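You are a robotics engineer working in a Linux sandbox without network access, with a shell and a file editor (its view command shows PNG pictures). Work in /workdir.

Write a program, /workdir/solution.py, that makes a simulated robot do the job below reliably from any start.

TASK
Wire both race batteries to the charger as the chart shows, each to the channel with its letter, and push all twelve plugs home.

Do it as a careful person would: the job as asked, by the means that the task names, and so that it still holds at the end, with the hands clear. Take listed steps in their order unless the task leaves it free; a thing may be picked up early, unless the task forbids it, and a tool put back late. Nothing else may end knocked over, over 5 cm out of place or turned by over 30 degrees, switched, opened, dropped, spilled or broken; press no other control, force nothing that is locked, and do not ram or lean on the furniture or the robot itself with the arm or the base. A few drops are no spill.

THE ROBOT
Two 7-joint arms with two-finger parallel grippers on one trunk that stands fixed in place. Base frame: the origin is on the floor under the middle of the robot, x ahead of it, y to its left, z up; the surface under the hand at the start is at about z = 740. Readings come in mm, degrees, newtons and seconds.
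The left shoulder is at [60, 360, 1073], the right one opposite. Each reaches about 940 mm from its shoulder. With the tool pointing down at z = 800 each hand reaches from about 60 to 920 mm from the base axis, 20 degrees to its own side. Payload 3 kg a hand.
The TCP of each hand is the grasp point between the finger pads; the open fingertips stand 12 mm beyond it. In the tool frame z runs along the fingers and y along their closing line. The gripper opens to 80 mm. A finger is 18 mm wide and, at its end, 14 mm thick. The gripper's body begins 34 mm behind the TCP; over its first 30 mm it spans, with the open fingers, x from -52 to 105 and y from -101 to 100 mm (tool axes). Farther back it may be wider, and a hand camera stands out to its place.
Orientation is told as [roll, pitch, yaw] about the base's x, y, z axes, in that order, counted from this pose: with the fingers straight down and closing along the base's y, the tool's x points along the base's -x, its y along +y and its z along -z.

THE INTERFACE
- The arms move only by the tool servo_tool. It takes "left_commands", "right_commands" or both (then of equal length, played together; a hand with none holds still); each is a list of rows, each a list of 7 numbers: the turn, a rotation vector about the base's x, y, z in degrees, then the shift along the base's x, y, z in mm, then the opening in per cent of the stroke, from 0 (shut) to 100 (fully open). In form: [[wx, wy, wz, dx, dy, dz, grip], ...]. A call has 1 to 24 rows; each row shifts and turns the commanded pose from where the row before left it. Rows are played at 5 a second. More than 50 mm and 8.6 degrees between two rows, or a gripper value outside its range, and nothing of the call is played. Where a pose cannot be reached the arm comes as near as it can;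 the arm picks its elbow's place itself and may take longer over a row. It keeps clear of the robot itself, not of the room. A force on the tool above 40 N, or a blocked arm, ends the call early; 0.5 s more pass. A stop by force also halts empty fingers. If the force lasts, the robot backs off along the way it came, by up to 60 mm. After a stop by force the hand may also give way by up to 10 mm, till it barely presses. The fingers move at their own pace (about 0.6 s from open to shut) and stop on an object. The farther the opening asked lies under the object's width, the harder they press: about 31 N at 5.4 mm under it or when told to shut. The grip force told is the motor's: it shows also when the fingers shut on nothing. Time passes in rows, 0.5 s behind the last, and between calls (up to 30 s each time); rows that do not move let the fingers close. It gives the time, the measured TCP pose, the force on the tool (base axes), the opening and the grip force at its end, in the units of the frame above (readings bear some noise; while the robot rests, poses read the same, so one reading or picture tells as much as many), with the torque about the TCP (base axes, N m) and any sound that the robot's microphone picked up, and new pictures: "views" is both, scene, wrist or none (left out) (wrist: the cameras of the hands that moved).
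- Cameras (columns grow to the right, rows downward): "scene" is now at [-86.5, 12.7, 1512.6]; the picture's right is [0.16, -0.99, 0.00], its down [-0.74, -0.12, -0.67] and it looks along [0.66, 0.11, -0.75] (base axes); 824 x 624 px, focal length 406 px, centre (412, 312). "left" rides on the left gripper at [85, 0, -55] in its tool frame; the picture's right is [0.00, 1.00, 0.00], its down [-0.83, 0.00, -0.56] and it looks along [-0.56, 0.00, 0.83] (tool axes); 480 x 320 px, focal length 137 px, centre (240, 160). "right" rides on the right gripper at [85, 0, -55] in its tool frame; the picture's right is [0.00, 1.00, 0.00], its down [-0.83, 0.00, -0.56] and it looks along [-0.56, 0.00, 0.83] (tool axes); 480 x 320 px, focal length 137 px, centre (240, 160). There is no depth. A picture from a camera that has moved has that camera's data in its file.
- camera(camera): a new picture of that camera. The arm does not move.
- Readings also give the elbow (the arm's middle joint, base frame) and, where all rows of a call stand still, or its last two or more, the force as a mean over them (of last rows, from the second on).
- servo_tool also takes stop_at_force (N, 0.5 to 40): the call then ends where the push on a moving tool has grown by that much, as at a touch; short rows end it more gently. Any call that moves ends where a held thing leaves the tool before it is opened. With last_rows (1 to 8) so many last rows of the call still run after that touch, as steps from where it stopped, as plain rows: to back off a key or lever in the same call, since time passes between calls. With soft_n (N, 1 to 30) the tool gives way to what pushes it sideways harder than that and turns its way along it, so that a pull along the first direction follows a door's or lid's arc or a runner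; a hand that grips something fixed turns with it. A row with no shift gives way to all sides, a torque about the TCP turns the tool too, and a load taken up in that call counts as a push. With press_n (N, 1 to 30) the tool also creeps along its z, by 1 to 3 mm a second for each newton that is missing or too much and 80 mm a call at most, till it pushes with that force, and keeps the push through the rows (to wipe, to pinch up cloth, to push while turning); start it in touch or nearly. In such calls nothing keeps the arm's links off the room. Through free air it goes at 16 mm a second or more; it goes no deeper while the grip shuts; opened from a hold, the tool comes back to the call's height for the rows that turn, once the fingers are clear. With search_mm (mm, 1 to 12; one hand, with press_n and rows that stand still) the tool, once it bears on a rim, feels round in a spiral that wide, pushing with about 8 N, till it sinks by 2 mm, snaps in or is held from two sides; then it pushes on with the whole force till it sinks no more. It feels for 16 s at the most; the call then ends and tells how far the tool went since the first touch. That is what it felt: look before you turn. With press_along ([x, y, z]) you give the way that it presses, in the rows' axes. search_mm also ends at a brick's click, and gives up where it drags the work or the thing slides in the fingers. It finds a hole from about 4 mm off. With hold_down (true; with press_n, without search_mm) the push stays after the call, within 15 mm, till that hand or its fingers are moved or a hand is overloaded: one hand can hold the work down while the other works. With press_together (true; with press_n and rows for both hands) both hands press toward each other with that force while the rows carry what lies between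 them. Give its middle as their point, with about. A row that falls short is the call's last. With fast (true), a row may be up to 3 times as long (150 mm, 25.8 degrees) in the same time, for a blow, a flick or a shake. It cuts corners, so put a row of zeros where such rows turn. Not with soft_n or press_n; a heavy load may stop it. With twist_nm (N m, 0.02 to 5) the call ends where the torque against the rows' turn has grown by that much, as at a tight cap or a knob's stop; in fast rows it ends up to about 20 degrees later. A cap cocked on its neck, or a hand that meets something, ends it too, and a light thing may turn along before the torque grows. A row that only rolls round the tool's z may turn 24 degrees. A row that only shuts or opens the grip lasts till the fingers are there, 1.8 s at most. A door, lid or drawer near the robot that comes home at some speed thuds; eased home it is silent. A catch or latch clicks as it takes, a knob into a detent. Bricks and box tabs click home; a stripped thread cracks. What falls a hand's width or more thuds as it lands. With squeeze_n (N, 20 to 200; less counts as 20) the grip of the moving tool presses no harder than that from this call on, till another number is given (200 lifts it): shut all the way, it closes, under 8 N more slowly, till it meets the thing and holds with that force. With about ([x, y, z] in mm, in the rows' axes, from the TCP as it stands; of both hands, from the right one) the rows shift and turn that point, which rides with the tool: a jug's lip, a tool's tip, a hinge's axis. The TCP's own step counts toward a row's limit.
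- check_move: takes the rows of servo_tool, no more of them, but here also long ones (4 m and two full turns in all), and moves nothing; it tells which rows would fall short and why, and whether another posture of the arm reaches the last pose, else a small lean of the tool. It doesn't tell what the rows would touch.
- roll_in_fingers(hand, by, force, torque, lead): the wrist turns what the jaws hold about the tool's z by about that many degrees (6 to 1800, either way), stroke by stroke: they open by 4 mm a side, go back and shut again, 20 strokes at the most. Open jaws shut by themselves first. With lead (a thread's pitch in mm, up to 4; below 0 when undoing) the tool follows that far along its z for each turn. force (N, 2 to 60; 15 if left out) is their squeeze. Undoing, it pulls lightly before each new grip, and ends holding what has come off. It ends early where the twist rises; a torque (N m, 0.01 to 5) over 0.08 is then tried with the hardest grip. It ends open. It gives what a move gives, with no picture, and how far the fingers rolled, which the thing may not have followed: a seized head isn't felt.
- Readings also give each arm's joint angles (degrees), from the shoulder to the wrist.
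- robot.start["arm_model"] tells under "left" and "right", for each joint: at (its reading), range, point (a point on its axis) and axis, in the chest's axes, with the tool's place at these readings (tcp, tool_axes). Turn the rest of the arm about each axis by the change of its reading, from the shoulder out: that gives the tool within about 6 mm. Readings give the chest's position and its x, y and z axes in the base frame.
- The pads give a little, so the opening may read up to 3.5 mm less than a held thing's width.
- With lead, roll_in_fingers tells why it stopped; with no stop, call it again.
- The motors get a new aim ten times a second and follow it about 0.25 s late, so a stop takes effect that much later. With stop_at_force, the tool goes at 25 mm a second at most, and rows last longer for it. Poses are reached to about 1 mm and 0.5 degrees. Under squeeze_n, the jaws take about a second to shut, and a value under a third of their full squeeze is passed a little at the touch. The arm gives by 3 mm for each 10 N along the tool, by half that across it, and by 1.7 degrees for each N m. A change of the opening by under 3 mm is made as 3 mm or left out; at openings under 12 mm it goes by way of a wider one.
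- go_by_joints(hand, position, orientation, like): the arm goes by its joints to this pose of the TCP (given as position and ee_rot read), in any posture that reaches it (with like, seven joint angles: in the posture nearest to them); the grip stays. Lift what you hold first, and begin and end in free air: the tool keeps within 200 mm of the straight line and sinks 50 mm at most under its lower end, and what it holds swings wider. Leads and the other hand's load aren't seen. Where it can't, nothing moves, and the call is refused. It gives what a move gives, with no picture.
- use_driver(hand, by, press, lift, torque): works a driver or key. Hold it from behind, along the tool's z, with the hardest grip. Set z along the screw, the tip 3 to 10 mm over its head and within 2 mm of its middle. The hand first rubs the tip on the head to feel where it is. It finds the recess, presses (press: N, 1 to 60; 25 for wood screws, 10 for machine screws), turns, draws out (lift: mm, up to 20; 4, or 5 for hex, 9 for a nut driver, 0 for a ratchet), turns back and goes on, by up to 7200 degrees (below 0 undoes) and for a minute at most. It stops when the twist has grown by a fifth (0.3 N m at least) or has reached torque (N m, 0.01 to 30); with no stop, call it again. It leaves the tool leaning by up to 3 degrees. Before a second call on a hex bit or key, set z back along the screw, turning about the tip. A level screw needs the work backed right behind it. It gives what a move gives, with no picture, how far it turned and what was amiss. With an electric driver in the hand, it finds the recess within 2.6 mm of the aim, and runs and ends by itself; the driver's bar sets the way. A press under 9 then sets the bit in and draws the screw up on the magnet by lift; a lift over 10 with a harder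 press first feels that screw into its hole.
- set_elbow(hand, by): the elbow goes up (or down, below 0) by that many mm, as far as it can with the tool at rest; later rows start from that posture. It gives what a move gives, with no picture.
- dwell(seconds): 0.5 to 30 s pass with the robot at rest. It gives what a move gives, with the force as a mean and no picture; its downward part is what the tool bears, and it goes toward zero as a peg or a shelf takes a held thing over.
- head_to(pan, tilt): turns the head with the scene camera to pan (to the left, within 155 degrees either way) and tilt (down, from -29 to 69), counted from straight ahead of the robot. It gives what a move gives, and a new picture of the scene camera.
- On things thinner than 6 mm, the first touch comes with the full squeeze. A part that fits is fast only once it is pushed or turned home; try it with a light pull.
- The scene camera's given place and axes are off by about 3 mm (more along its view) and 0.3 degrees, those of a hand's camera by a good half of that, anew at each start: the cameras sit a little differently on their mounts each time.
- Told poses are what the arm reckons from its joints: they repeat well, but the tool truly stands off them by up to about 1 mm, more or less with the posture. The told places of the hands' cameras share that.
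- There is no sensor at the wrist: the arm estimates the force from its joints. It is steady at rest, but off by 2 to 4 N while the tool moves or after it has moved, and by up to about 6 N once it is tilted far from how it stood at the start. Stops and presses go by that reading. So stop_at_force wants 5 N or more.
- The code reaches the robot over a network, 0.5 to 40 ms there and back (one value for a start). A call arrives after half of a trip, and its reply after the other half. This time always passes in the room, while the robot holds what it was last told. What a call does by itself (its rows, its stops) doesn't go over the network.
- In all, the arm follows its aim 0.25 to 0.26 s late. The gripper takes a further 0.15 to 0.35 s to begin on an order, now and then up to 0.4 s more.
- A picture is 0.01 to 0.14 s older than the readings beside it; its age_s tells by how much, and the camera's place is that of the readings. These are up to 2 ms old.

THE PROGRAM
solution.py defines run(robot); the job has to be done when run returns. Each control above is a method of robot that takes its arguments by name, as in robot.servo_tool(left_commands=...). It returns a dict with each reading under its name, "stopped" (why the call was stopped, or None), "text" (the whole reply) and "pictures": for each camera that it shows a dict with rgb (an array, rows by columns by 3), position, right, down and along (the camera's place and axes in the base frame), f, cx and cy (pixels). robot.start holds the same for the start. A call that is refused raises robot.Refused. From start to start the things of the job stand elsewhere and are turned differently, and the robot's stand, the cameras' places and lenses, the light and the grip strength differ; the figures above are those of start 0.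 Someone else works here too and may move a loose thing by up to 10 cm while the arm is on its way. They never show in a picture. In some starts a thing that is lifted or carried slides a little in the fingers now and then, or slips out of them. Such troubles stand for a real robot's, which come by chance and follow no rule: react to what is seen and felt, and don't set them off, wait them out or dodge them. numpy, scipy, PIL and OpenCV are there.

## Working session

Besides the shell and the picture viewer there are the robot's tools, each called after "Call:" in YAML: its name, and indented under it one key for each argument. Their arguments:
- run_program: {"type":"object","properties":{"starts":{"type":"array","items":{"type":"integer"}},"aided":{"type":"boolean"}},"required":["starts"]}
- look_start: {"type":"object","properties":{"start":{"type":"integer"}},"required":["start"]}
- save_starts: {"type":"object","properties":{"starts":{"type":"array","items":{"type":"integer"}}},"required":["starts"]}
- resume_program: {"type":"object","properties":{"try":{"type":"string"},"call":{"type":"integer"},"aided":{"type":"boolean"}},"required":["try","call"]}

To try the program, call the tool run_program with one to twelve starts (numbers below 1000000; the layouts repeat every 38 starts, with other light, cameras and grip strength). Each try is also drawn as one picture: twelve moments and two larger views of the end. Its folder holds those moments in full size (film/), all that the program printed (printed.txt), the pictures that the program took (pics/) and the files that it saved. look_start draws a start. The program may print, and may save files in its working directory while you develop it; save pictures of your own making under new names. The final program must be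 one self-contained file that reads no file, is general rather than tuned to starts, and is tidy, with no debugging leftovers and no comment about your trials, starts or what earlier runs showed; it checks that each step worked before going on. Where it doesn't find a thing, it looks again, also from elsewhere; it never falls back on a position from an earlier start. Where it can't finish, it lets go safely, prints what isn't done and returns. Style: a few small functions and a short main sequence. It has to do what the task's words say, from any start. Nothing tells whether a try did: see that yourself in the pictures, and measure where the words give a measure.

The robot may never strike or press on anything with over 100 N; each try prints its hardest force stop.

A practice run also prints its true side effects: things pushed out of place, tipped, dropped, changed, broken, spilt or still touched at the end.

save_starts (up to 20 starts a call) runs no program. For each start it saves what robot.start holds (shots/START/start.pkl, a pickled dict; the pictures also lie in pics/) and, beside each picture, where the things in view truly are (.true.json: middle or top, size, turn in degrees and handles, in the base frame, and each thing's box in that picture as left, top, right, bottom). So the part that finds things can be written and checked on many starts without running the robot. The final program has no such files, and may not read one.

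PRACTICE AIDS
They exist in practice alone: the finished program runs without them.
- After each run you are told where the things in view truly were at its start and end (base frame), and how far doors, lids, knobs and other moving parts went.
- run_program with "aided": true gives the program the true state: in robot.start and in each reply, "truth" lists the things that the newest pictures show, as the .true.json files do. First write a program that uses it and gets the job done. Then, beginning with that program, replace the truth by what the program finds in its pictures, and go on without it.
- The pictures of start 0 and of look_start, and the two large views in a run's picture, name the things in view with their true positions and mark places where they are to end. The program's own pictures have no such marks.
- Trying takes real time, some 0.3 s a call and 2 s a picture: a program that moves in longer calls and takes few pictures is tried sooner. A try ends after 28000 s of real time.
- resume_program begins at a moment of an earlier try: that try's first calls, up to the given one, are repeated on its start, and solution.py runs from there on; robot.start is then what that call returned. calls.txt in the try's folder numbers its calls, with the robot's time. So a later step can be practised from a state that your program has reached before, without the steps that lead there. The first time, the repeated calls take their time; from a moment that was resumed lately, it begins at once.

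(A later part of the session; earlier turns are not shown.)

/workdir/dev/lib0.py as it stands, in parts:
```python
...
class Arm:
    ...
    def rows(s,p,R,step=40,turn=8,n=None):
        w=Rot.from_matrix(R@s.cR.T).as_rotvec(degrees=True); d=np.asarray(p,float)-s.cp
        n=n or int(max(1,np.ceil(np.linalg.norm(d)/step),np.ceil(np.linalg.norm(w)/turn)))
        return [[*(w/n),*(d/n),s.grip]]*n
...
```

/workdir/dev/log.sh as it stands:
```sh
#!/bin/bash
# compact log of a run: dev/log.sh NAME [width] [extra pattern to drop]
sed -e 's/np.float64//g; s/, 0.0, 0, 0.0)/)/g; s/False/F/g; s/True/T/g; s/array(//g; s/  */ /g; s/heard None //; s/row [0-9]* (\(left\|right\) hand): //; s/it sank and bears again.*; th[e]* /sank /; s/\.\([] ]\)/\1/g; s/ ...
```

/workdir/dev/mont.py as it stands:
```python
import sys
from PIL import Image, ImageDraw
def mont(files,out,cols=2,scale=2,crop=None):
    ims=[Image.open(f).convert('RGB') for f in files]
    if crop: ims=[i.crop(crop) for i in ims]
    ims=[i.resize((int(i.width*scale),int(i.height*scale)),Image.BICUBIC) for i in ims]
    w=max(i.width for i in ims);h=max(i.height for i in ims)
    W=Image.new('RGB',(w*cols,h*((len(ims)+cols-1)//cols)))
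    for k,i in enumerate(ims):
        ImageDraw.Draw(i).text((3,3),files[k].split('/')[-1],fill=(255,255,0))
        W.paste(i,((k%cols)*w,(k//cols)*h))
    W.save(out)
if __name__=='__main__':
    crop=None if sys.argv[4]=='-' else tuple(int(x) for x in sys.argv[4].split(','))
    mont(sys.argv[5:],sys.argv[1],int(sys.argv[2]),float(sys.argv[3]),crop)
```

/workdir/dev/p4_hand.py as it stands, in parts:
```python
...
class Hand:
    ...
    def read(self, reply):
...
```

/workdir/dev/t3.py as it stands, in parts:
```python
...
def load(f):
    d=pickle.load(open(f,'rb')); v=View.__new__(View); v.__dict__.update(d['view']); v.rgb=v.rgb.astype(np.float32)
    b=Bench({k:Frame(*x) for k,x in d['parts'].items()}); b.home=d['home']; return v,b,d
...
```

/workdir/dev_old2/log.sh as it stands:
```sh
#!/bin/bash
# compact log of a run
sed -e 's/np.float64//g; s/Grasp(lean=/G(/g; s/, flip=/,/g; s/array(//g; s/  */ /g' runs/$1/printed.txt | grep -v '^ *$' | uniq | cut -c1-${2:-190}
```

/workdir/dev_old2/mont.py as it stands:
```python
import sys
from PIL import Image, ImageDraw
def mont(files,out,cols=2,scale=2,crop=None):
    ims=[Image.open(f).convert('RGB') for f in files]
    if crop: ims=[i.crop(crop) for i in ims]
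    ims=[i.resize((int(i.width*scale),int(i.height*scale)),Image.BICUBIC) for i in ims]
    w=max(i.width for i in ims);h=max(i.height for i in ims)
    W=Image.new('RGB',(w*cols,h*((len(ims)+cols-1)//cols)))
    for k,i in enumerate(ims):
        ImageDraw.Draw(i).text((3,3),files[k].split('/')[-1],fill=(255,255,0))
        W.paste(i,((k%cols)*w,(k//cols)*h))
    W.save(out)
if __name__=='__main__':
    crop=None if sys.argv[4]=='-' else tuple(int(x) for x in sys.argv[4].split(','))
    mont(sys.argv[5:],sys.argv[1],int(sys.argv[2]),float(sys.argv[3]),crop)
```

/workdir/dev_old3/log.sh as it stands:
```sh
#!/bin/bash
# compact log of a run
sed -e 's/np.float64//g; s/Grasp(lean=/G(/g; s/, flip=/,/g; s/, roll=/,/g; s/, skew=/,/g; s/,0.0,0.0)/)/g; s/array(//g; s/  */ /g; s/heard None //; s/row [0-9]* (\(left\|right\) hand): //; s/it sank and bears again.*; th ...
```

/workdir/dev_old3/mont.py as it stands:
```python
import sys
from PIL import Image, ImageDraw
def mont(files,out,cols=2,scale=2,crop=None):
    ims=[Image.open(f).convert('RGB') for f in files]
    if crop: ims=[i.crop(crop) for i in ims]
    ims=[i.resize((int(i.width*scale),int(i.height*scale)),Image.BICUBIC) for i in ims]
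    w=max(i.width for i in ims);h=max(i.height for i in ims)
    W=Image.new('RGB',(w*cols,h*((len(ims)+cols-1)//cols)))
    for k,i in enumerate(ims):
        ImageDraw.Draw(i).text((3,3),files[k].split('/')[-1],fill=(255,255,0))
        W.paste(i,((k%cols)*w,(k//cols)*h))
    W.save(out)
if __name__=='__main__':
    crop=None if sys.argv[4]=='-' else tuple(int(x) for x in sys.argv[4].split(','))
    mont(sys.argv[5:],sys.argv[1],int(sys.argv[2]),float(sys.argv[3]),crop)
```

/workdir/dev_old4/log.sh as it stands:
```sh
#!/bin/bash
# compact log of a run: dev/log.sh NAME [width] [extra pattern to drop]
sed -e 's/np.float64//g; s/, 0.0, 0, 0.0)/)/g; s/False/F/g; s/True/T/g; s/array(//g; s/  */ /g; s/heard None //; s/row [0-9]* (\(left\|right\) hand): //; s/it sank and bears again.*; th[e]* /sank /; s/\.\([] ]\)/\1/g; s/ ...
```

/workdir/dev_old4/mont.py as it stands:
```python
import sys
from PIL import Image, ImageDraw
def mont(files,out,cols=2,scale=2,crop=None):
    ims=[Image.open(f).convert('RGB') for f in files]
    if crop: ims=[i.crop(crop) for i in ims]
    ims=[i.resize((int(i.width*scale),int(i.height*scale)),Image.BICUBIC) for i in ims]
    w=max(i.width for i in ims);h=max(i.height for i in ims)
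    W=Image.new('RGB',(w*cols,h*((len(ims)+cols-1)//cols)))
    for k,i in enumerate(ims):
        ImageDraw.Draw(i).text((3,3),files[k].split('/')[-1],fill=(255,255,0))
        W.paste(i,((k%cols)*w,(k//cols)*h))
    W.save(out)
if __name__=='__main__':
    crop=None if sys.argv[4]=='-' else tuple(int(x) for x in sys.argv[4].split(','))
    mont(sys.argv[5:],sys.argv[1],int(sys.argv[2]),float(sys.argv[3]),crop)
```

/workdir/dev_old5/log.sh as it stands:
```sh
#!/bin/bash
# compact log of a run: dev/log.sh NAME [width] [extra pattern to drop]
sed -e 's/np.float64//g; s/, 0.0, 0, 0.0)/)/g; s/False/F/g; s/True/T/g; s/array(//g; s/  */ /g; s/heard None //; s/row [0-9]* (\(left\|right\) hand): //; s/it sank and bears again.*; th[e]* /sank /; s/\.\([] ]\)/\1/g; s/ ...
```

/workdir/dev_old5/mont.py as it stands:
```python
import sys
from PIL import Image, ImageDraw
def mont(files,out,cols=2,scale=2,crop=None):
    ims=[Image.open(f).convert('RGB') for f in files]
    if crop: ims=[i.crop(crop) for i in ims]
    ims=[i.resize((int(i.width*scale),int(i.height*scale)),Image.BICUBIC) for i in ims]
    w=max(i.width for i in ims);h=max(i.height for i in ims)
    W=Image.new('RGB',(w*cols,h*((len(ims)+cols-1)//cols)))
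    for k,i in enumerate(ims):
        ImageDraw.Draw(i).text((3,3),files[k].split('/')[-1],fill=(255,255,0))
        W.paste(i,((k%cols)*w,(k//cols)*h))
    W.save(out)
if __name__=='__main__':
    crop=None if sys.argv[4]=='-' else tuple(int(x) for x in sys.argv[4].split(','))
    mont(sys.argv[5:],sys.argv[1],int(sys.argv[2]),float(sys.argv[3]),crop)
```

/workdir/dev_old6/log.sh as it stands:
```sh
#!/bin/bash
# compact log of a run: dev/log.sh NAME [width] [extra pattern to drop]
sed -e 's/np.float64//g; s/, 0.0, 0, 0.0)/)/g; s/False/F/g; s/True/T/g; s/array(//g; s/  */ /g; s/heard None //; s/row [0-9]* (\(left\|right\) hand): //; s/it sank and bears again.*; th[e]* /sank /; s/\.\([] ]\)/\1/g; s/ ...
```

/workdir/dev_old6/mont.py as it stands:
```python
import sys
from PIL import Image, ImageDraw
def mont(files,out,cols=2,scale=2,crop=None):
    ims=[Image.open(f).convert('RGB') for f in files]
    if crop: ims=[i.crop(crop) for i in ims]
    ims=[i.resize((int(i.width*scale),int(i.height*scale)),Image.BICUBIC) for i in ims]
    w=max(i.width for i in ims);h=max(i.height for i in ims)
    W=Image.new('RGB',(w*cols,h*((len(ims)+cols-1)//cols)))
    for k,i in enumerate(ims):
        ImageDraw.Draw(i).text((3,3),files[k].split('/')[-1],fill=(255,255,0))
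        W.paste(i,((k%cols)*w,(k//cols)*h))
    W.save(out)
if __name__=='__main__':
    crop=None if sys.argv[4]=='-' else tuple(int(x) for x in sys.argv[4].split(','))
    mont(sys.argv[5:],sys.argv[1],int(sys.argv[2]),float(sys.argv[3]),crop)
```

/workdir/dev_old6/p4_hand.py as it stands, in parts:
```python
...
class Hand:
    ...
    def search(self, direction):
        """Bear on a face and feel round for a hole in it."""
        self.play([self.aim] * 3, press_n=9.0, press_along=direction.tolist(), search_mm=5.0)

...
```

```bash
cd /workdir; dev/log.sh 035_start21 190 'unreach' | head -75
```

```text
 see#1 35.9 r 1.10 (27 -216 6) h91 e(-0 0 1) | r 1.16 (-15 -216 6) h90 e(0 -0 1) | b 0.92 (-71 -216 5) h91 e(0 1 1) | b 0.82 (-113 -216 5) h91 e(0 0 1) | w 0.79 (125 -218 6) h90 e(103 -432 1
plan ('charger', 'B', 'red') (0, F) [18 -28 40] [1 0 0] F
 see#2 40.9 r 0.93 (-15 -216 5) h90 p-2 e(-0 -0 1)
 gripped 46.6 11.2 [0.5 0 0.3]
 held: [1 0 -1] tilt 90 yaw -89.0
 peck 72.5 (0, 0) touch 9.1 depth 9.1 [-10 -2.9 3.2]
 pushed 73.9 T [-1.2 -1 -0 ] 11.2
follow 88.1 9 [0.1 0.3 0 ] 0.1
 see#5 92.7 r 0.94 (13 -145 5) h-34 e(-0 3 -2) | b 0.79 (-113 -215 6) h91 e(0 1 1) | b 0.89 (-71 -215 5) h92 e(0 1 1) | w 0.92 (83 -218 6) h90 e(61 -433 1) | w 0.84 (125 -218 5) h90 e(103 -4
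plan ('B', 'B', 'red') (15, F, 8, 15, 0.0) [47 -242 19] [-38 -15 8] T
 see#6 100.6 r 0.79 (12 -146 7) h-28 p13 e(-0 2 -0)
 see#7 124.1 r 1.05 (50 -231 5) h-47 e(0 1 0) | b 0.83 (-113 -215 6) h91 e(0 0 1) | b 0.93 (-71 -215 6) h92 e(0 1 1) | w 0.95 (83 -217 5) h90 e(61 -433 1) | w 0.80 (125 -217 5) h91 e(103 -43
plan ('B', 'B', 'red') (30, F, 0.0, -15, 3) [-88 -77 46] [-104 57 0] F
 see#8 133.3 r 0.91 (50 -231 5) h-47 e(0 1 -0)
 gripped 142.1 11.2 [-0.3 -0 0.4]
 held: [0 0 -2] tilt 2 yaw 164.0
 peck 158.6 (0, 0) touch 7.7 depth 7.7 [-2.5 -0.8 10.9]
 pushed 160.8 T [-0 -0.5 1.2] 11.1
follow 174.1 7 [0 -0 0] -0.0
 see#11 182.0 b 0.93 (-71 -215 5) h91 e(-0 1 1) | b 0.84 (-113 -215 6) h91 e(0 0 1) | w 0.85 (125 -218 5) h90 e(103 -432 1) | w 0.95 (83 -218 5) h90 e(61 -433 1)
plan ('charger', 'B', 'white') (0, F) [18 -92 40] [1 0 0] F
 see#12 186.8 w 0.88 (83 -218 5) h90 p2 e(61 -433 1)
 gripped 192.6 11.2 [0.2 -0 0.5]
 held: [21 309 -28] tilt 90 yaw -179.0
 peck 216.4 (0, 0) touch 3.5 depth 5.2 [-9.2 -4 -1.6]
 pushed 218.6 T [1.7 -1 -0.4] 11.2
follow 233.0 6 [0.1 -0.1 0 ] 0.2
 see#15 237.6 b 0.81 (-113 -215 6) h91 e(0 1 1) | b 0.91 (-71 -216 6) h91 e(0 -0 1) | w 0.78 (41 -189 5) h-10 e(18 -406 1)
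plan ('B', 'B', 'white') (0, F, 8, 0, 0.0) [48 -245 17] [-30 0 8] T
 see#16 245.4 w 0.94 (40 -189 6) h-9 p1 e(18 -406 1)
 see#17 267.1 b 0.81 (-113 -215 5) h91 e(0 0 1) | b 0.79 (-71 -216 5) h92 e(0 0 1) | w 0.96 (46 -239 5) h-28 e(25 -454 1)
plan ('B', 'B', 'white') (30, F, 0.0, 5, 3) [-86 -109 46] [-89 57 0] F
 see#18 274.4 w 0.91 (46 -239 5) h-28 e(25 -454 1)
 gripped 283.0 11.1 [-0.2 -0 -0 ]
 held: [68 317 -50] tilt 90 yaw -179.0
 peck 302.9 (0, 0) touch 2.6 depth 3.8 [-0.3 -1.1 11 ]
 peck 311.1 (2.2, 0) touch 0.4 depth 0.4 [-2 -1.7 11.4]
 peck 319.3 (-2.2, 0) touch 0.5 depth 0.7 [-4.7 -2.3 12.8]
 peck 327.6 (1.1, 1.9) touch 0.4 depth 0.4 [-4.9 -1.5 10.5]
 peck 334.1 (-1.1, -1.9) touch 4.4 depth 4.4 [-1.9 0 12 ]
 pushed 335.6 T [-0.2 -1.3 -0.4] 11.1
follow 348.7 6 [0.3 0.1 0 ] -0.0
 see#21 356.8 b 0.93 (-71 -215 5) h92 e(0 0 1) | b 0.83 (-113 -215 5) h91 e(0 1 1)
plan ('charger', 'B', 'black') (0, F) [18 -60 40] [1 0 0] F
 see#22 361.5 b 0.92 (-113 -215 5) h90 p-1 e(0 1 1)
 gripped 367.4 11.2 [0.3 0 -0.4]
 held: [-1 0 -4] tilt 107 yaw -89.0
 peck 389.0 (0, 0) touch 6.1 depth 6.1 [-16.4 -5.5 5.1]
 pushed 397.7 F [8.4 -1.6 -2.2] 10.9
 held: [-2 -0 -4] tilt 108 yaw -89.0
 held: [-2 0 -5] tilt 108 yaw -89.0
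black plug of B: the plug did not click home
follow 421.9 5 [13.5 -0.6 0 ] 1.4
 see#27 428.0 b 1.13 (14 -236 6) h-4 e(0 1 0) | b 0.82 (-128 -244 5) h142 e(-2 -0 -3)
plan ('charger', 'B', 'black') (0, F) [18 -60 40] [2 0 0] F
 see#28 434.9 b 0.96 (15 -236 5) h-4 p-1 e(0 1 -0)
 gripped 440.9 11.2 [0.1 -0 -0.1]
 held: [-0 -0 -0] tilt 90 yaw 93.0
 peck 463.5 (0, 0) touch 15.1 depth 15.1 [-4.7 -1.8 -2 ]
 pushed 463.5 T [1.2 -1 -0.2] 11.2
follow 479.2 4 [0.6 -0.2 0 ] 0.2
 see#31 483.8 b 0.62 (-90 -163 6) h171 e(-1 1 -7)
black plug of B: the plug lies where it cannot be gripped
follow 492.1 4 [0.4 -0.2 0 ] 0.2
 see#33 496.7 b 0.62 (-90 -163 6) h171 e(-1 1 -7)
black plug of B: the plug lies where it cannot be gripped
follow 505.0 4 [0.5 -0.4 0 ] 0.2
 see#35 509.5 b 0.62 (-90 -162 6) h172 e(-1 1 -7)
black plug of B: the plug lies where it cannot be gripped
follow 518.2 4 [0.3 -0.3 0 ] 0.2
 see#37 522.8 b 0.60 (-86 -162 6) h172 p-1 e(2 1 -7)
black plug of B: the plug lies where it cannot be gripped
follow 531.1 4 [0.6 -0.2 0 ] 0.2
 see#39 535.6 b 0.60 (-92 -162 5) h171 e(-4 1 -7)
black plug of B: the plug lies where it cannot be gripped
```

```bash
cd /workdir; grep -A12 "held: truth-want \[-0.  1. -0.\] tilt 5" runs/035_start17/printed.txt | cut -c1-110; grep -A16 "tilt 107" runs/035_start21/printed.txt | cut -c1-110; cd runs; python3 ../dev/mont.py ../v/a.png 3 0.66 - 035_start17/see00{6,7,8}.jpg 035_start17/see01{0,1,3}.jpg 035_start21/see0{21,23,27}.jpg 035_start21/see0{03,29,31}.jpg
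```

```text
   held: truth-want [-1.  0. -4.] tilt 107 yaw -89.0
   hold 380.9 [ 7.4 -1.9 16.1]
     step [-18.   -0.3   0. ] [ 0.5 -1.2  0.4]
     step [-16.1  -0.7   0.2] [ 0.4 -1.2 -0.9]
     step [-14.2  -0.8   0.2] [ 0.  -0.1  0.3]
     step [-12.   -0.3   0.3] [ 1.1 -0.3  0.6]
     step [-10.6   0.    0.2] [-0.8  0.   0.4]
     step [-9.4 -0.6 -1.3] [-5.7 -1.8 -1.5]
     step [-8.6 -1.  -2.6] [-3.9 -2.  -0.5]
     step [-8.1 -0.9 -2.4] [-7.7 -4.7 -0.3]
     step [-8.1 -1.1 -2.2] [-8.7 -3.6 -1.2]
     step [-7.8 -1.1 -2. ] [-16.4  -5.5   5.1]
   peck 389.0 (0, 0) touch 6.1 depth 6.1 [-16.4  -5.5   5.1]
     step [-7.  -1.1 -2. ] [-19.5  -6.3   3.3]
     step [-5.8 -0.5 -1.8] [-19.6  -6.3   2. ]
     step [-5.  -0.6 -2. ] [-18.1  -5.4  -2.3]
     step [-4.1 -0.7 -2. ] [-18.3  -4.4  -5.8]
```

View /workdir/v/a.png

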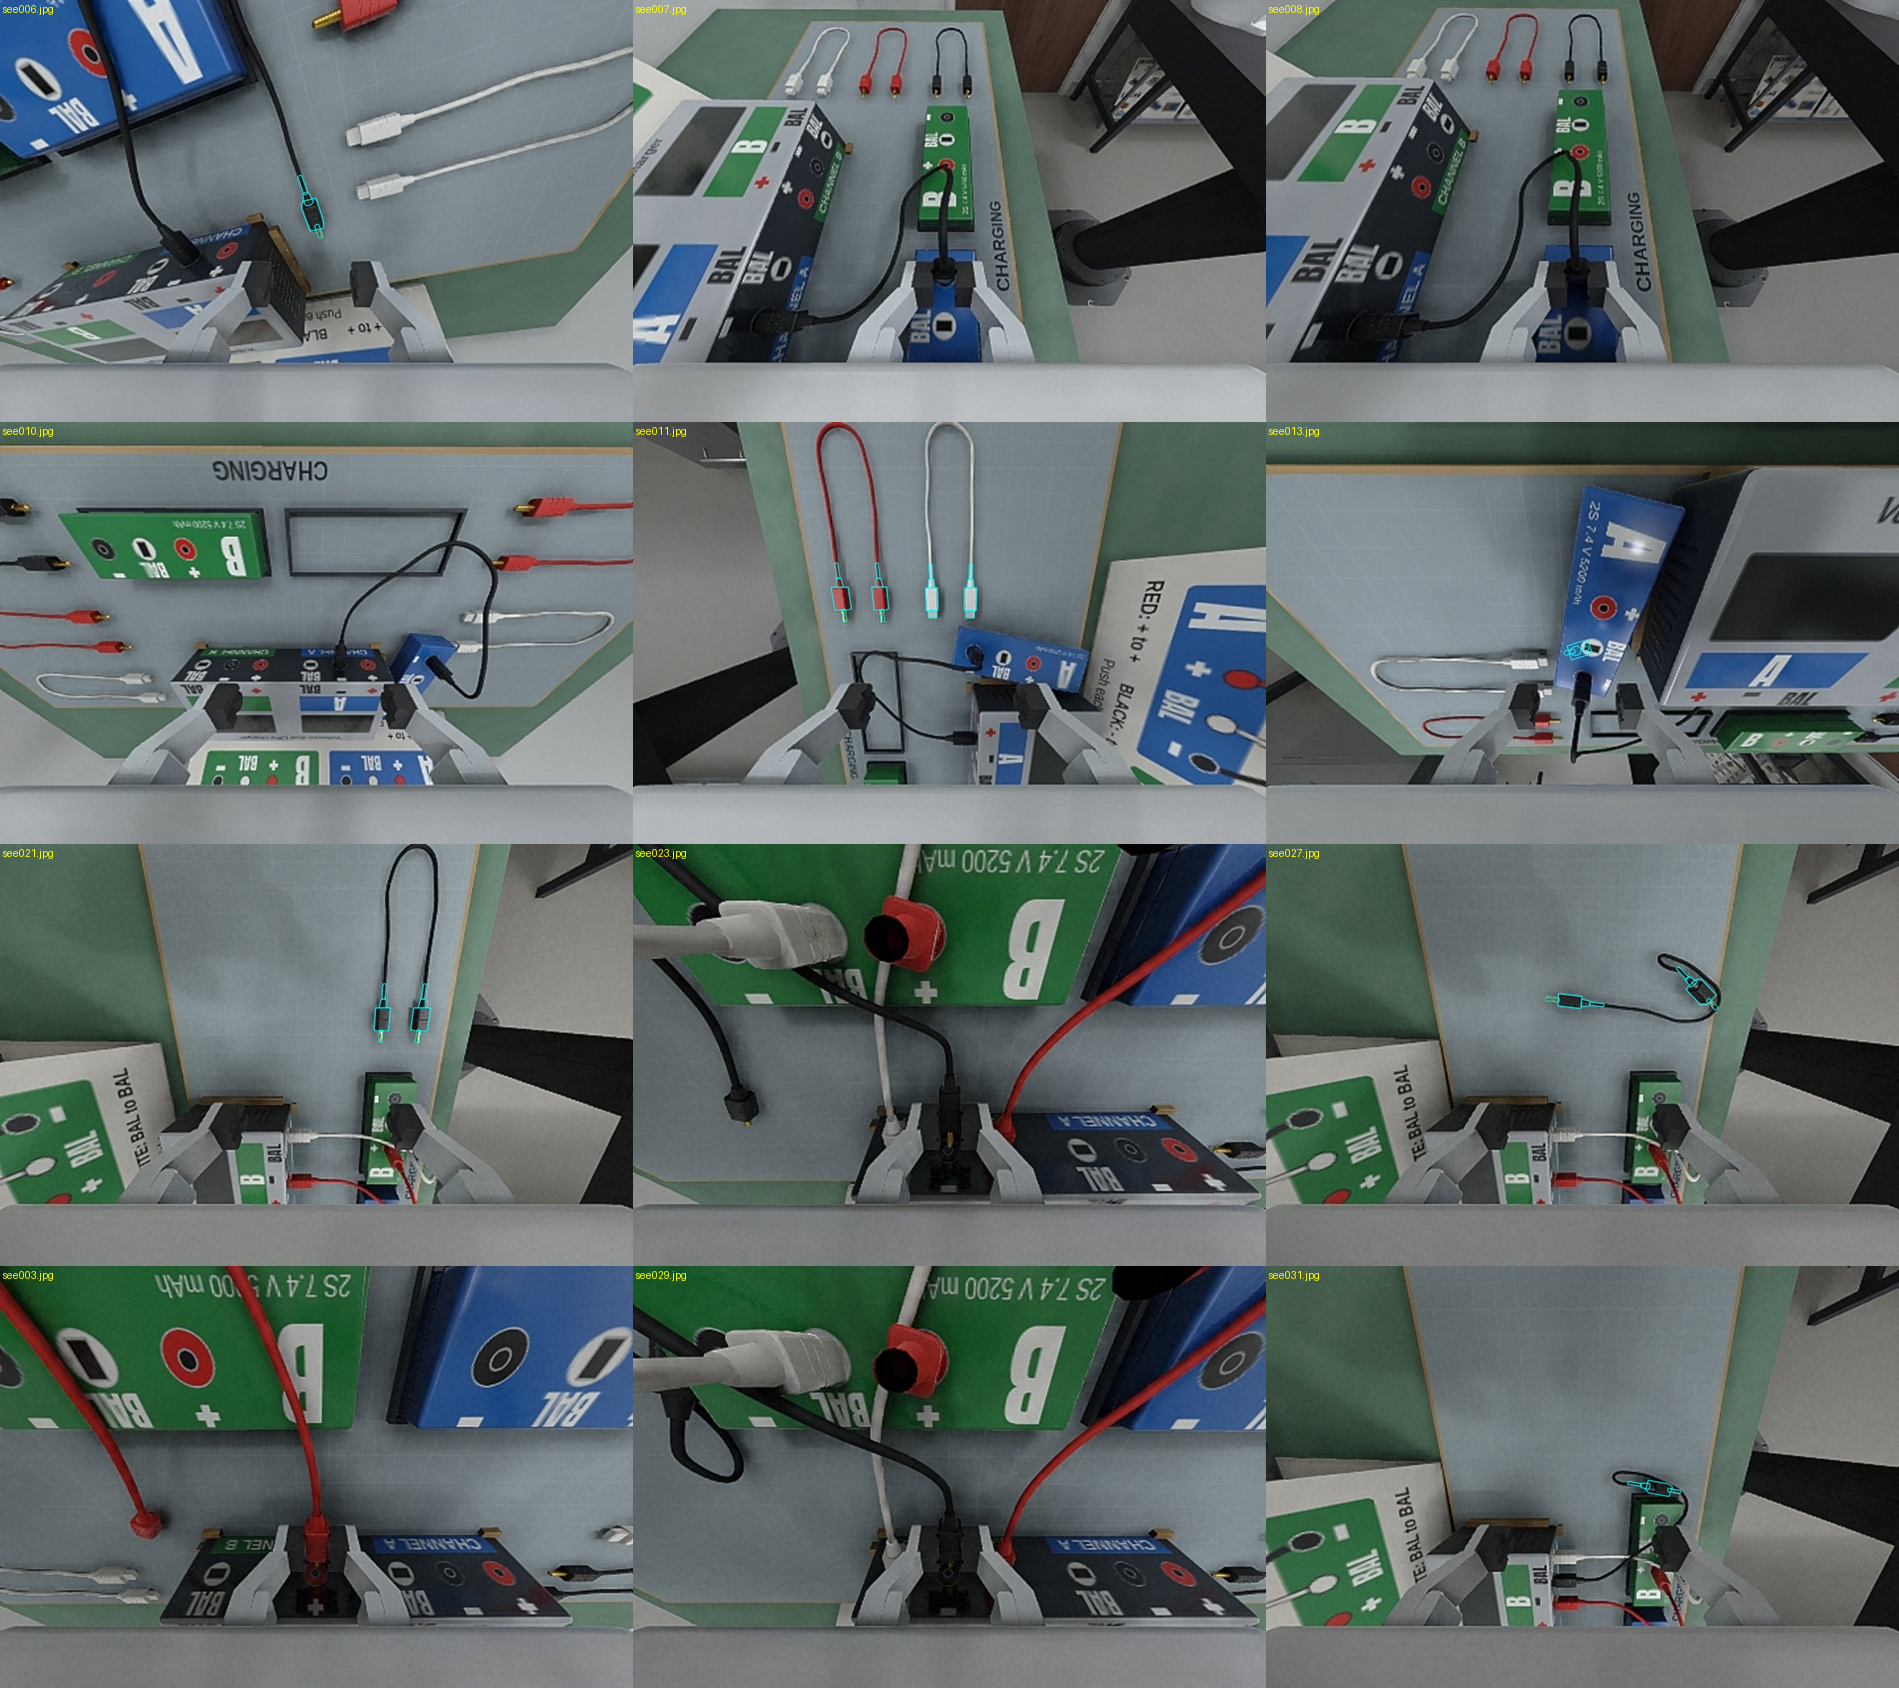

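```bash
cd /workdir; awk '/plan \(.A., .A., .black/{c++} c==1' runs/035_start17/printed.txt | sed -n 1,24p | cut -c1-120; awk '/plan \(.B., .B., .red/{c++} c==2' runs/035_start21/printed.txt | sed -n 5,22p | cut -c1-120; awk '/plan \(.B., .B., .white/{c++} c==2' runs/035_start21/printed.txt | grep "step\|peck" | sed -n 1,40p | cut -c1-100; grep -h "held:" runs/03[1245]_*/printed.txt | sed 's/.*tilt //' | awk '{print ($1>45? "c" ($1-90) : "b" $1)}' | sort | uniq -c | tr '\n' ' '
```

```text
plan ('A', 'A', 'black') (30, False, 0.0, -15, 3) [-86.  41.  46.] [90. 57.  0.] False
  see#6 95.2 b 0.80 (40 158 4) h-1 p-1 e(0 -1 -2)
   gripped 103.8 10.9 [ 1.  -0.   0.1]
  see#7 115.2 
   held: truth-want [ 0.  1. -0.] tilt 5 yaw 1.0
     step [-0.4 -0.3 17.5] [ 0.4  0.  -0.4]
     step [-0.5 -0.2 15.6] [ 0.5  0.2 -0.3]
     step [-0.4 -0.1 14.1] [ 0.7  1.  -0.3]
     step [-0.5 -0.7 12.7] [ 0.4 -0.5  0.9]
     step [-0.3 -0.8 10.9] [ 0.2 -1.7  1.6]
     step [-0.2 -1.   9.7] [-0.6 -1.1  3.9]
     step [ 0.  -0.9  7.3] [-0.5 -1.6  2.4]
     step [ 0.1 -0.8  6.9] [-1.9 -1.5  6.8]
     step [ 0.1 -0.8  6.9] [-2.5 -1.6  9.7]
   peck 122.5 (0, 0) touch 7.1 depth 7.1 [-2.5 -1.6  9.7]
     step [ 0.1 -0.5  6.5] [-3.5 -1.  14.2]
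     step [ 0.2 -0.4  6. ] [-4.  -1.  16.6]
     step [-0.1 -0.4  5.6] [-2.5 -1.2 18.2]
     step [ 0.3 -0.4  5.1] [-6.   1.4 23. ]
     step [ 0.6 -0.2  4.7] [-3.9 -0.5 25. ]
     step [ 0.6 -0.2  4.4] [-4.9  0.8 26.8]
     step [ 0.5 -0.3  3.7] [-5.5  1.9 31.2]
   pushed 127.5 False [ 0.5 -0.3  3.7] 10.9
  see#8 128.2 
   held: truth-want [ 0.  0. -2.] tilt 2 yaw 164.0
     step [-0.3  0.1 18. ] [ 0.1  1.4 -0.5]
     step [-0.3  0.2 16.1] [-0.3  0.7  0.9]
     step [-0.3  0.2 14. ] [-0.4  0.1  1.7]
     step [-0.1 -0.2 12.7] [0.2 0.5 2.4]
     step [-0.3 -0.4 11.3] [-0.7  0.6  4.8]
     step [-0.2 -0.5 10.4] [-2.3  0.2  8.1]
     step [-0.2 -0.6  7.5] [-1.1  0.3  4.8]
     step [-0.3 -0.5  6.8] [-1.8  0.1  8.4]
     step [-0.  -0.8  6.3] [-2.5 -0.8 10.9]
   peck 158.6 (0, 0) touch 7.7 depth 7.7 [-2.5 -0.8 10.9]
     step [-0.  -0.8  6. ] [-3.  -1.  11.9]
     step [-0.3 -0.6  4.7] [-1.6  0.6  9.7]
     step [-0.  -0.5  1.2] [-2.9 -1.4  9.6]
   pushed 160.8 True [-0.  -0.5  1.2] 11.1
follow 174.1 7 [ 0. -0.  0.] -0.0
  see#10 174.1 
  see#11 182.0 b 0.93 (-71 -215 5) h91 p-0 e(-0 1 1) | b 0.84 (-113 -215 6) h91 p-0 e(0 0 1) | w 0.85 (125 -218 5) h90 p
     step [-0.5 -0.1 13.1] [-0.2  0.2  0.2]
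     step [-0.4  0.1 10.8] [-0.4 -1.5  1.4]
     step [-0.6  0.1  8.6] [-0.4 -0.9  1.1]
     step [-0.2 -0.2  7.1] [-0.1 -1.2  2.5]
     step [-0.2 -0.3  6.4] [-0.3 -1.4  3.7]
     step [ 0.1 -0.3  6. ] [-1.1 -0.3  5.3]
     step [ 0.2 -0.4  5.4] [-1.9 -1.3  9.4]
     step [ 0.3 -0.6  4.2] [-0.3 -1.1 11. ]
   peck 302.9 (0, 0) touch 2.6 depth 3.8 [-0.3 -1.1 11. ]
     step [1.1 1.7 9.4] [ 0.  -1.2  0.4]
     step [1.1 1.7 7.7] [-0.6  0.1  1.3]
     step [1.2 1.7 7.6] [-2.5 -0.8  8.2]
     step [1.2 1.7 7.6] [-2.8 -1.2 10.3]
     step [1.3 1.8 7.6] [-2.  -1.7 11.4]
   peck 311.1 (2.2, 0) touch 0.4 depth 0.4 [-2.  -1.7 11.4]
     step [ 0.1 -2.6  9.3] [-0.1  0.3 -1.4]
     step [ 0.2 -2.7  7.6] [-0.4 -0.5  0.8]
     step [ 0.2 -2.6  7.6] [-1.5 -1.1  5.6]
     step [ 0.3 -2.6  7.5] [-2.6 -1.5  7.8]
     step [ 0.3 -2.6  7.5] [-3.9 -2.2 13. ]
   peck 319.3 (-2.2, 0) touch 0.5 depth 0.7 [-4.7 -2.3 12.8]
     step [2.  0.8 9.1] [-0.2  0.2  0.2]
     step [2.4 0.6 7.7] [-1.4 -1.7  1.4]
     step [2.4 0.5 7.7] [-2.  -1.6  4.5]
     step [2.4 0.5 7.6] [-3.5 -2.5  9.9]
     step [2.6 0.6 7.6] [-4.9 -1.5 10.5]
   peck 327.6 (1.1, 1.9) touch 0.4 depth 0.4 [-4.9 -1.5 10.5]
     step [-1.1 -1.3  9.8] [-0.1 -1.8  0.2]
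     step [-1.2 -1.3  7.7] [-1.8 -1.2 -0.5]
     step [-1.  -0.7  7. ] [-1.1 -0.3  3.1]
     step [-0.4 -0.6  6.2] [-1.1  0.2  4.9]
     step [-0.2 -0.7  5.9] [-1.1  0.2  7.8]
     step [ 0.  -0.8  4. ] [0.1 1.8 6.9]
     step [ 0.  -0.9  3.6] [-1.9  0.  12. ]
   peck 334.1 (-1.1, -1.9) touch 4.4 depth 4.4 [-1.9  0.  12. ]
     step [-0.1 -0.7  3.3] [-2.5 -0.5 14.7]
     step [-0.2 -1.3 -0.4] [-0.7 -0.9 10.5]
     step [-18.   -0.3   0. ] [ 0.5 -1.2  0.4]
     step [-16.1  -0.7   0.2] [ 0.4 -1.2 -0.9]
     step [-14.2  -0.8   0.2] [ 0.  -0.1  0.3]
      4 b0      12 b1       2 b10       1 b12       4 b13       2 b15       2 b19      10 b2       2 b20      12 b3      11 b4       7 b5       3 b7       1 b9       3 c-1       2 c-2       1 c-6      80 c0      13 c1       1 c17       2 c18       2 c2       2 c3       4 c4 
```

```bash
cd /workdir; cat dev/off.py; cat > dev/held.py <<'E'
"""list of in-hand pictures: run, number, key, grasp, truth offset, tilt"""
import re,glob,pickle
def held(*globs):
    out=[]
    for run in sorted(sum((glob.glob('/workdir/runs/'+g) for g in globs),[])):
        for l in open(f'{run}/printed.txt'):
            m=re.search(r"plan (\(.*?\)) (\(.*?\)) ",l)
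            if m: key,grasp=eval(m.group(1)),eval(m.group(2)); first=True
            m=re.search(r'gripped \S+ (\S+) \[(.*?)\]',l)
            if m: miss=[float(v) for v in m.group(2).split()]
            m=re.search(r'see#(\d+)',l)
            if m: n=int(m.group(1))
            m=re.search(r'held: truth-want \[(.*?)\] tilt (\S+)',l)
            if m: out.append(dict(run=run,n=n,key=key,grasp=grasp,miss=miss,off=[float(v) for v in m.group(1).split()],tilt=int(m.group(2)),first=first)); first=False
    return out
E
cat > /tmp/h.py <<'E'
exec(open('/workdir/dev/held.py').read())
import numpy as np,cv2
from PIL import Image,ImageDraw
H=held('034_*','035_*'); rows=[]
for part in 'cb':
  for col in ('red','black','white'):
    L=[h for h in H if h['key'][2]==col and (h['key'][0]=='charger')==(part=='c') and abs(h['off'][0])<12]
    dev=lambda h:abs(h['tilt']-(90 if part=='c' else 0))
    L=sorted(L,key=dev); L=L[:len(L)//2:max(len(L)//8,1)][:4]+[h for h in L if h['first']][-3:]+L[-1:]
    row=[]
    for h in L:
        v=pickle.load(open('%s/see%03d.pkl'%(h['run'],h['n']),'rb'))['view']; im=Image.fromarray(v['rgb'][165:275,205:275]).resize((210,330),Image.BICUBIC)
        ImageDraw.Draw(im).text((2,2),'%s#%d l%d t%d\n%s'%(h['run'][-10:].replace('start',''),h['n'],h['grasp'][0],h['tilt'],h['off']),fill=(255,255,0)); row.append(np.array(im))
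    rows.append(np.hstack(row+[row[0]*0]*(8-len(row))))
Image.fromarray(np.vstack(rows)).save('/workdir/v/a.png')
E
python3 /tmp/h.py
```

```text
import sys,json,glob,pickle,time,types,os
import numpy as np
from PIL import Image
np.set_printoptions(suppress=True,precision=1,linewidth=200)
DEBUG=[]; OPT={}
for f in sorted(glob.glob('/workdir/dev/p[1-3]*.py')): exec(compile(open(f).read(),f,'exec'))
CAMAX=np.stack([[0,1,0],[-.8278,0,-.561],[-.561,0,.8278]],1)
def vload(path,gap=80,mount=None):
    c=json.load(open(path.replace('.png','.json'))); c['rgb']=np.array(Image.open(path).convert('RGB'))
    if 'scene' in path: return View(c)
    ax=np.stack([c['right'],c['down'],c['along']],1)@CAMAX.T
    return View(c,types.SimpleNamespace(at=np.array(c['position'])-ax@[85,0,-55],axes=ax,gap=gap,mount=np.zeros(6) if mount is None else mount))
def dump():
    for d in DEBUG: print('  ',*d)
    DEBUG.clear()
def draw(view,plugs,s=2):
    im=cv2.resize(view.rgb.astype('u1'),None,fx=s,fy=s,interpolation=cv2.INTER_CUBIC)
    for colour,p in plugs:
        for pts in plug_shapes(colour):
            h=cv2.convexHull((((view.pixel(p.outward(pts))+.5)*s-.5)*16).astype(np.int32)); cv2.polylines(im,[h],True,(0,255,255),1,cv2.LINE_AA,4)
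    return im
```

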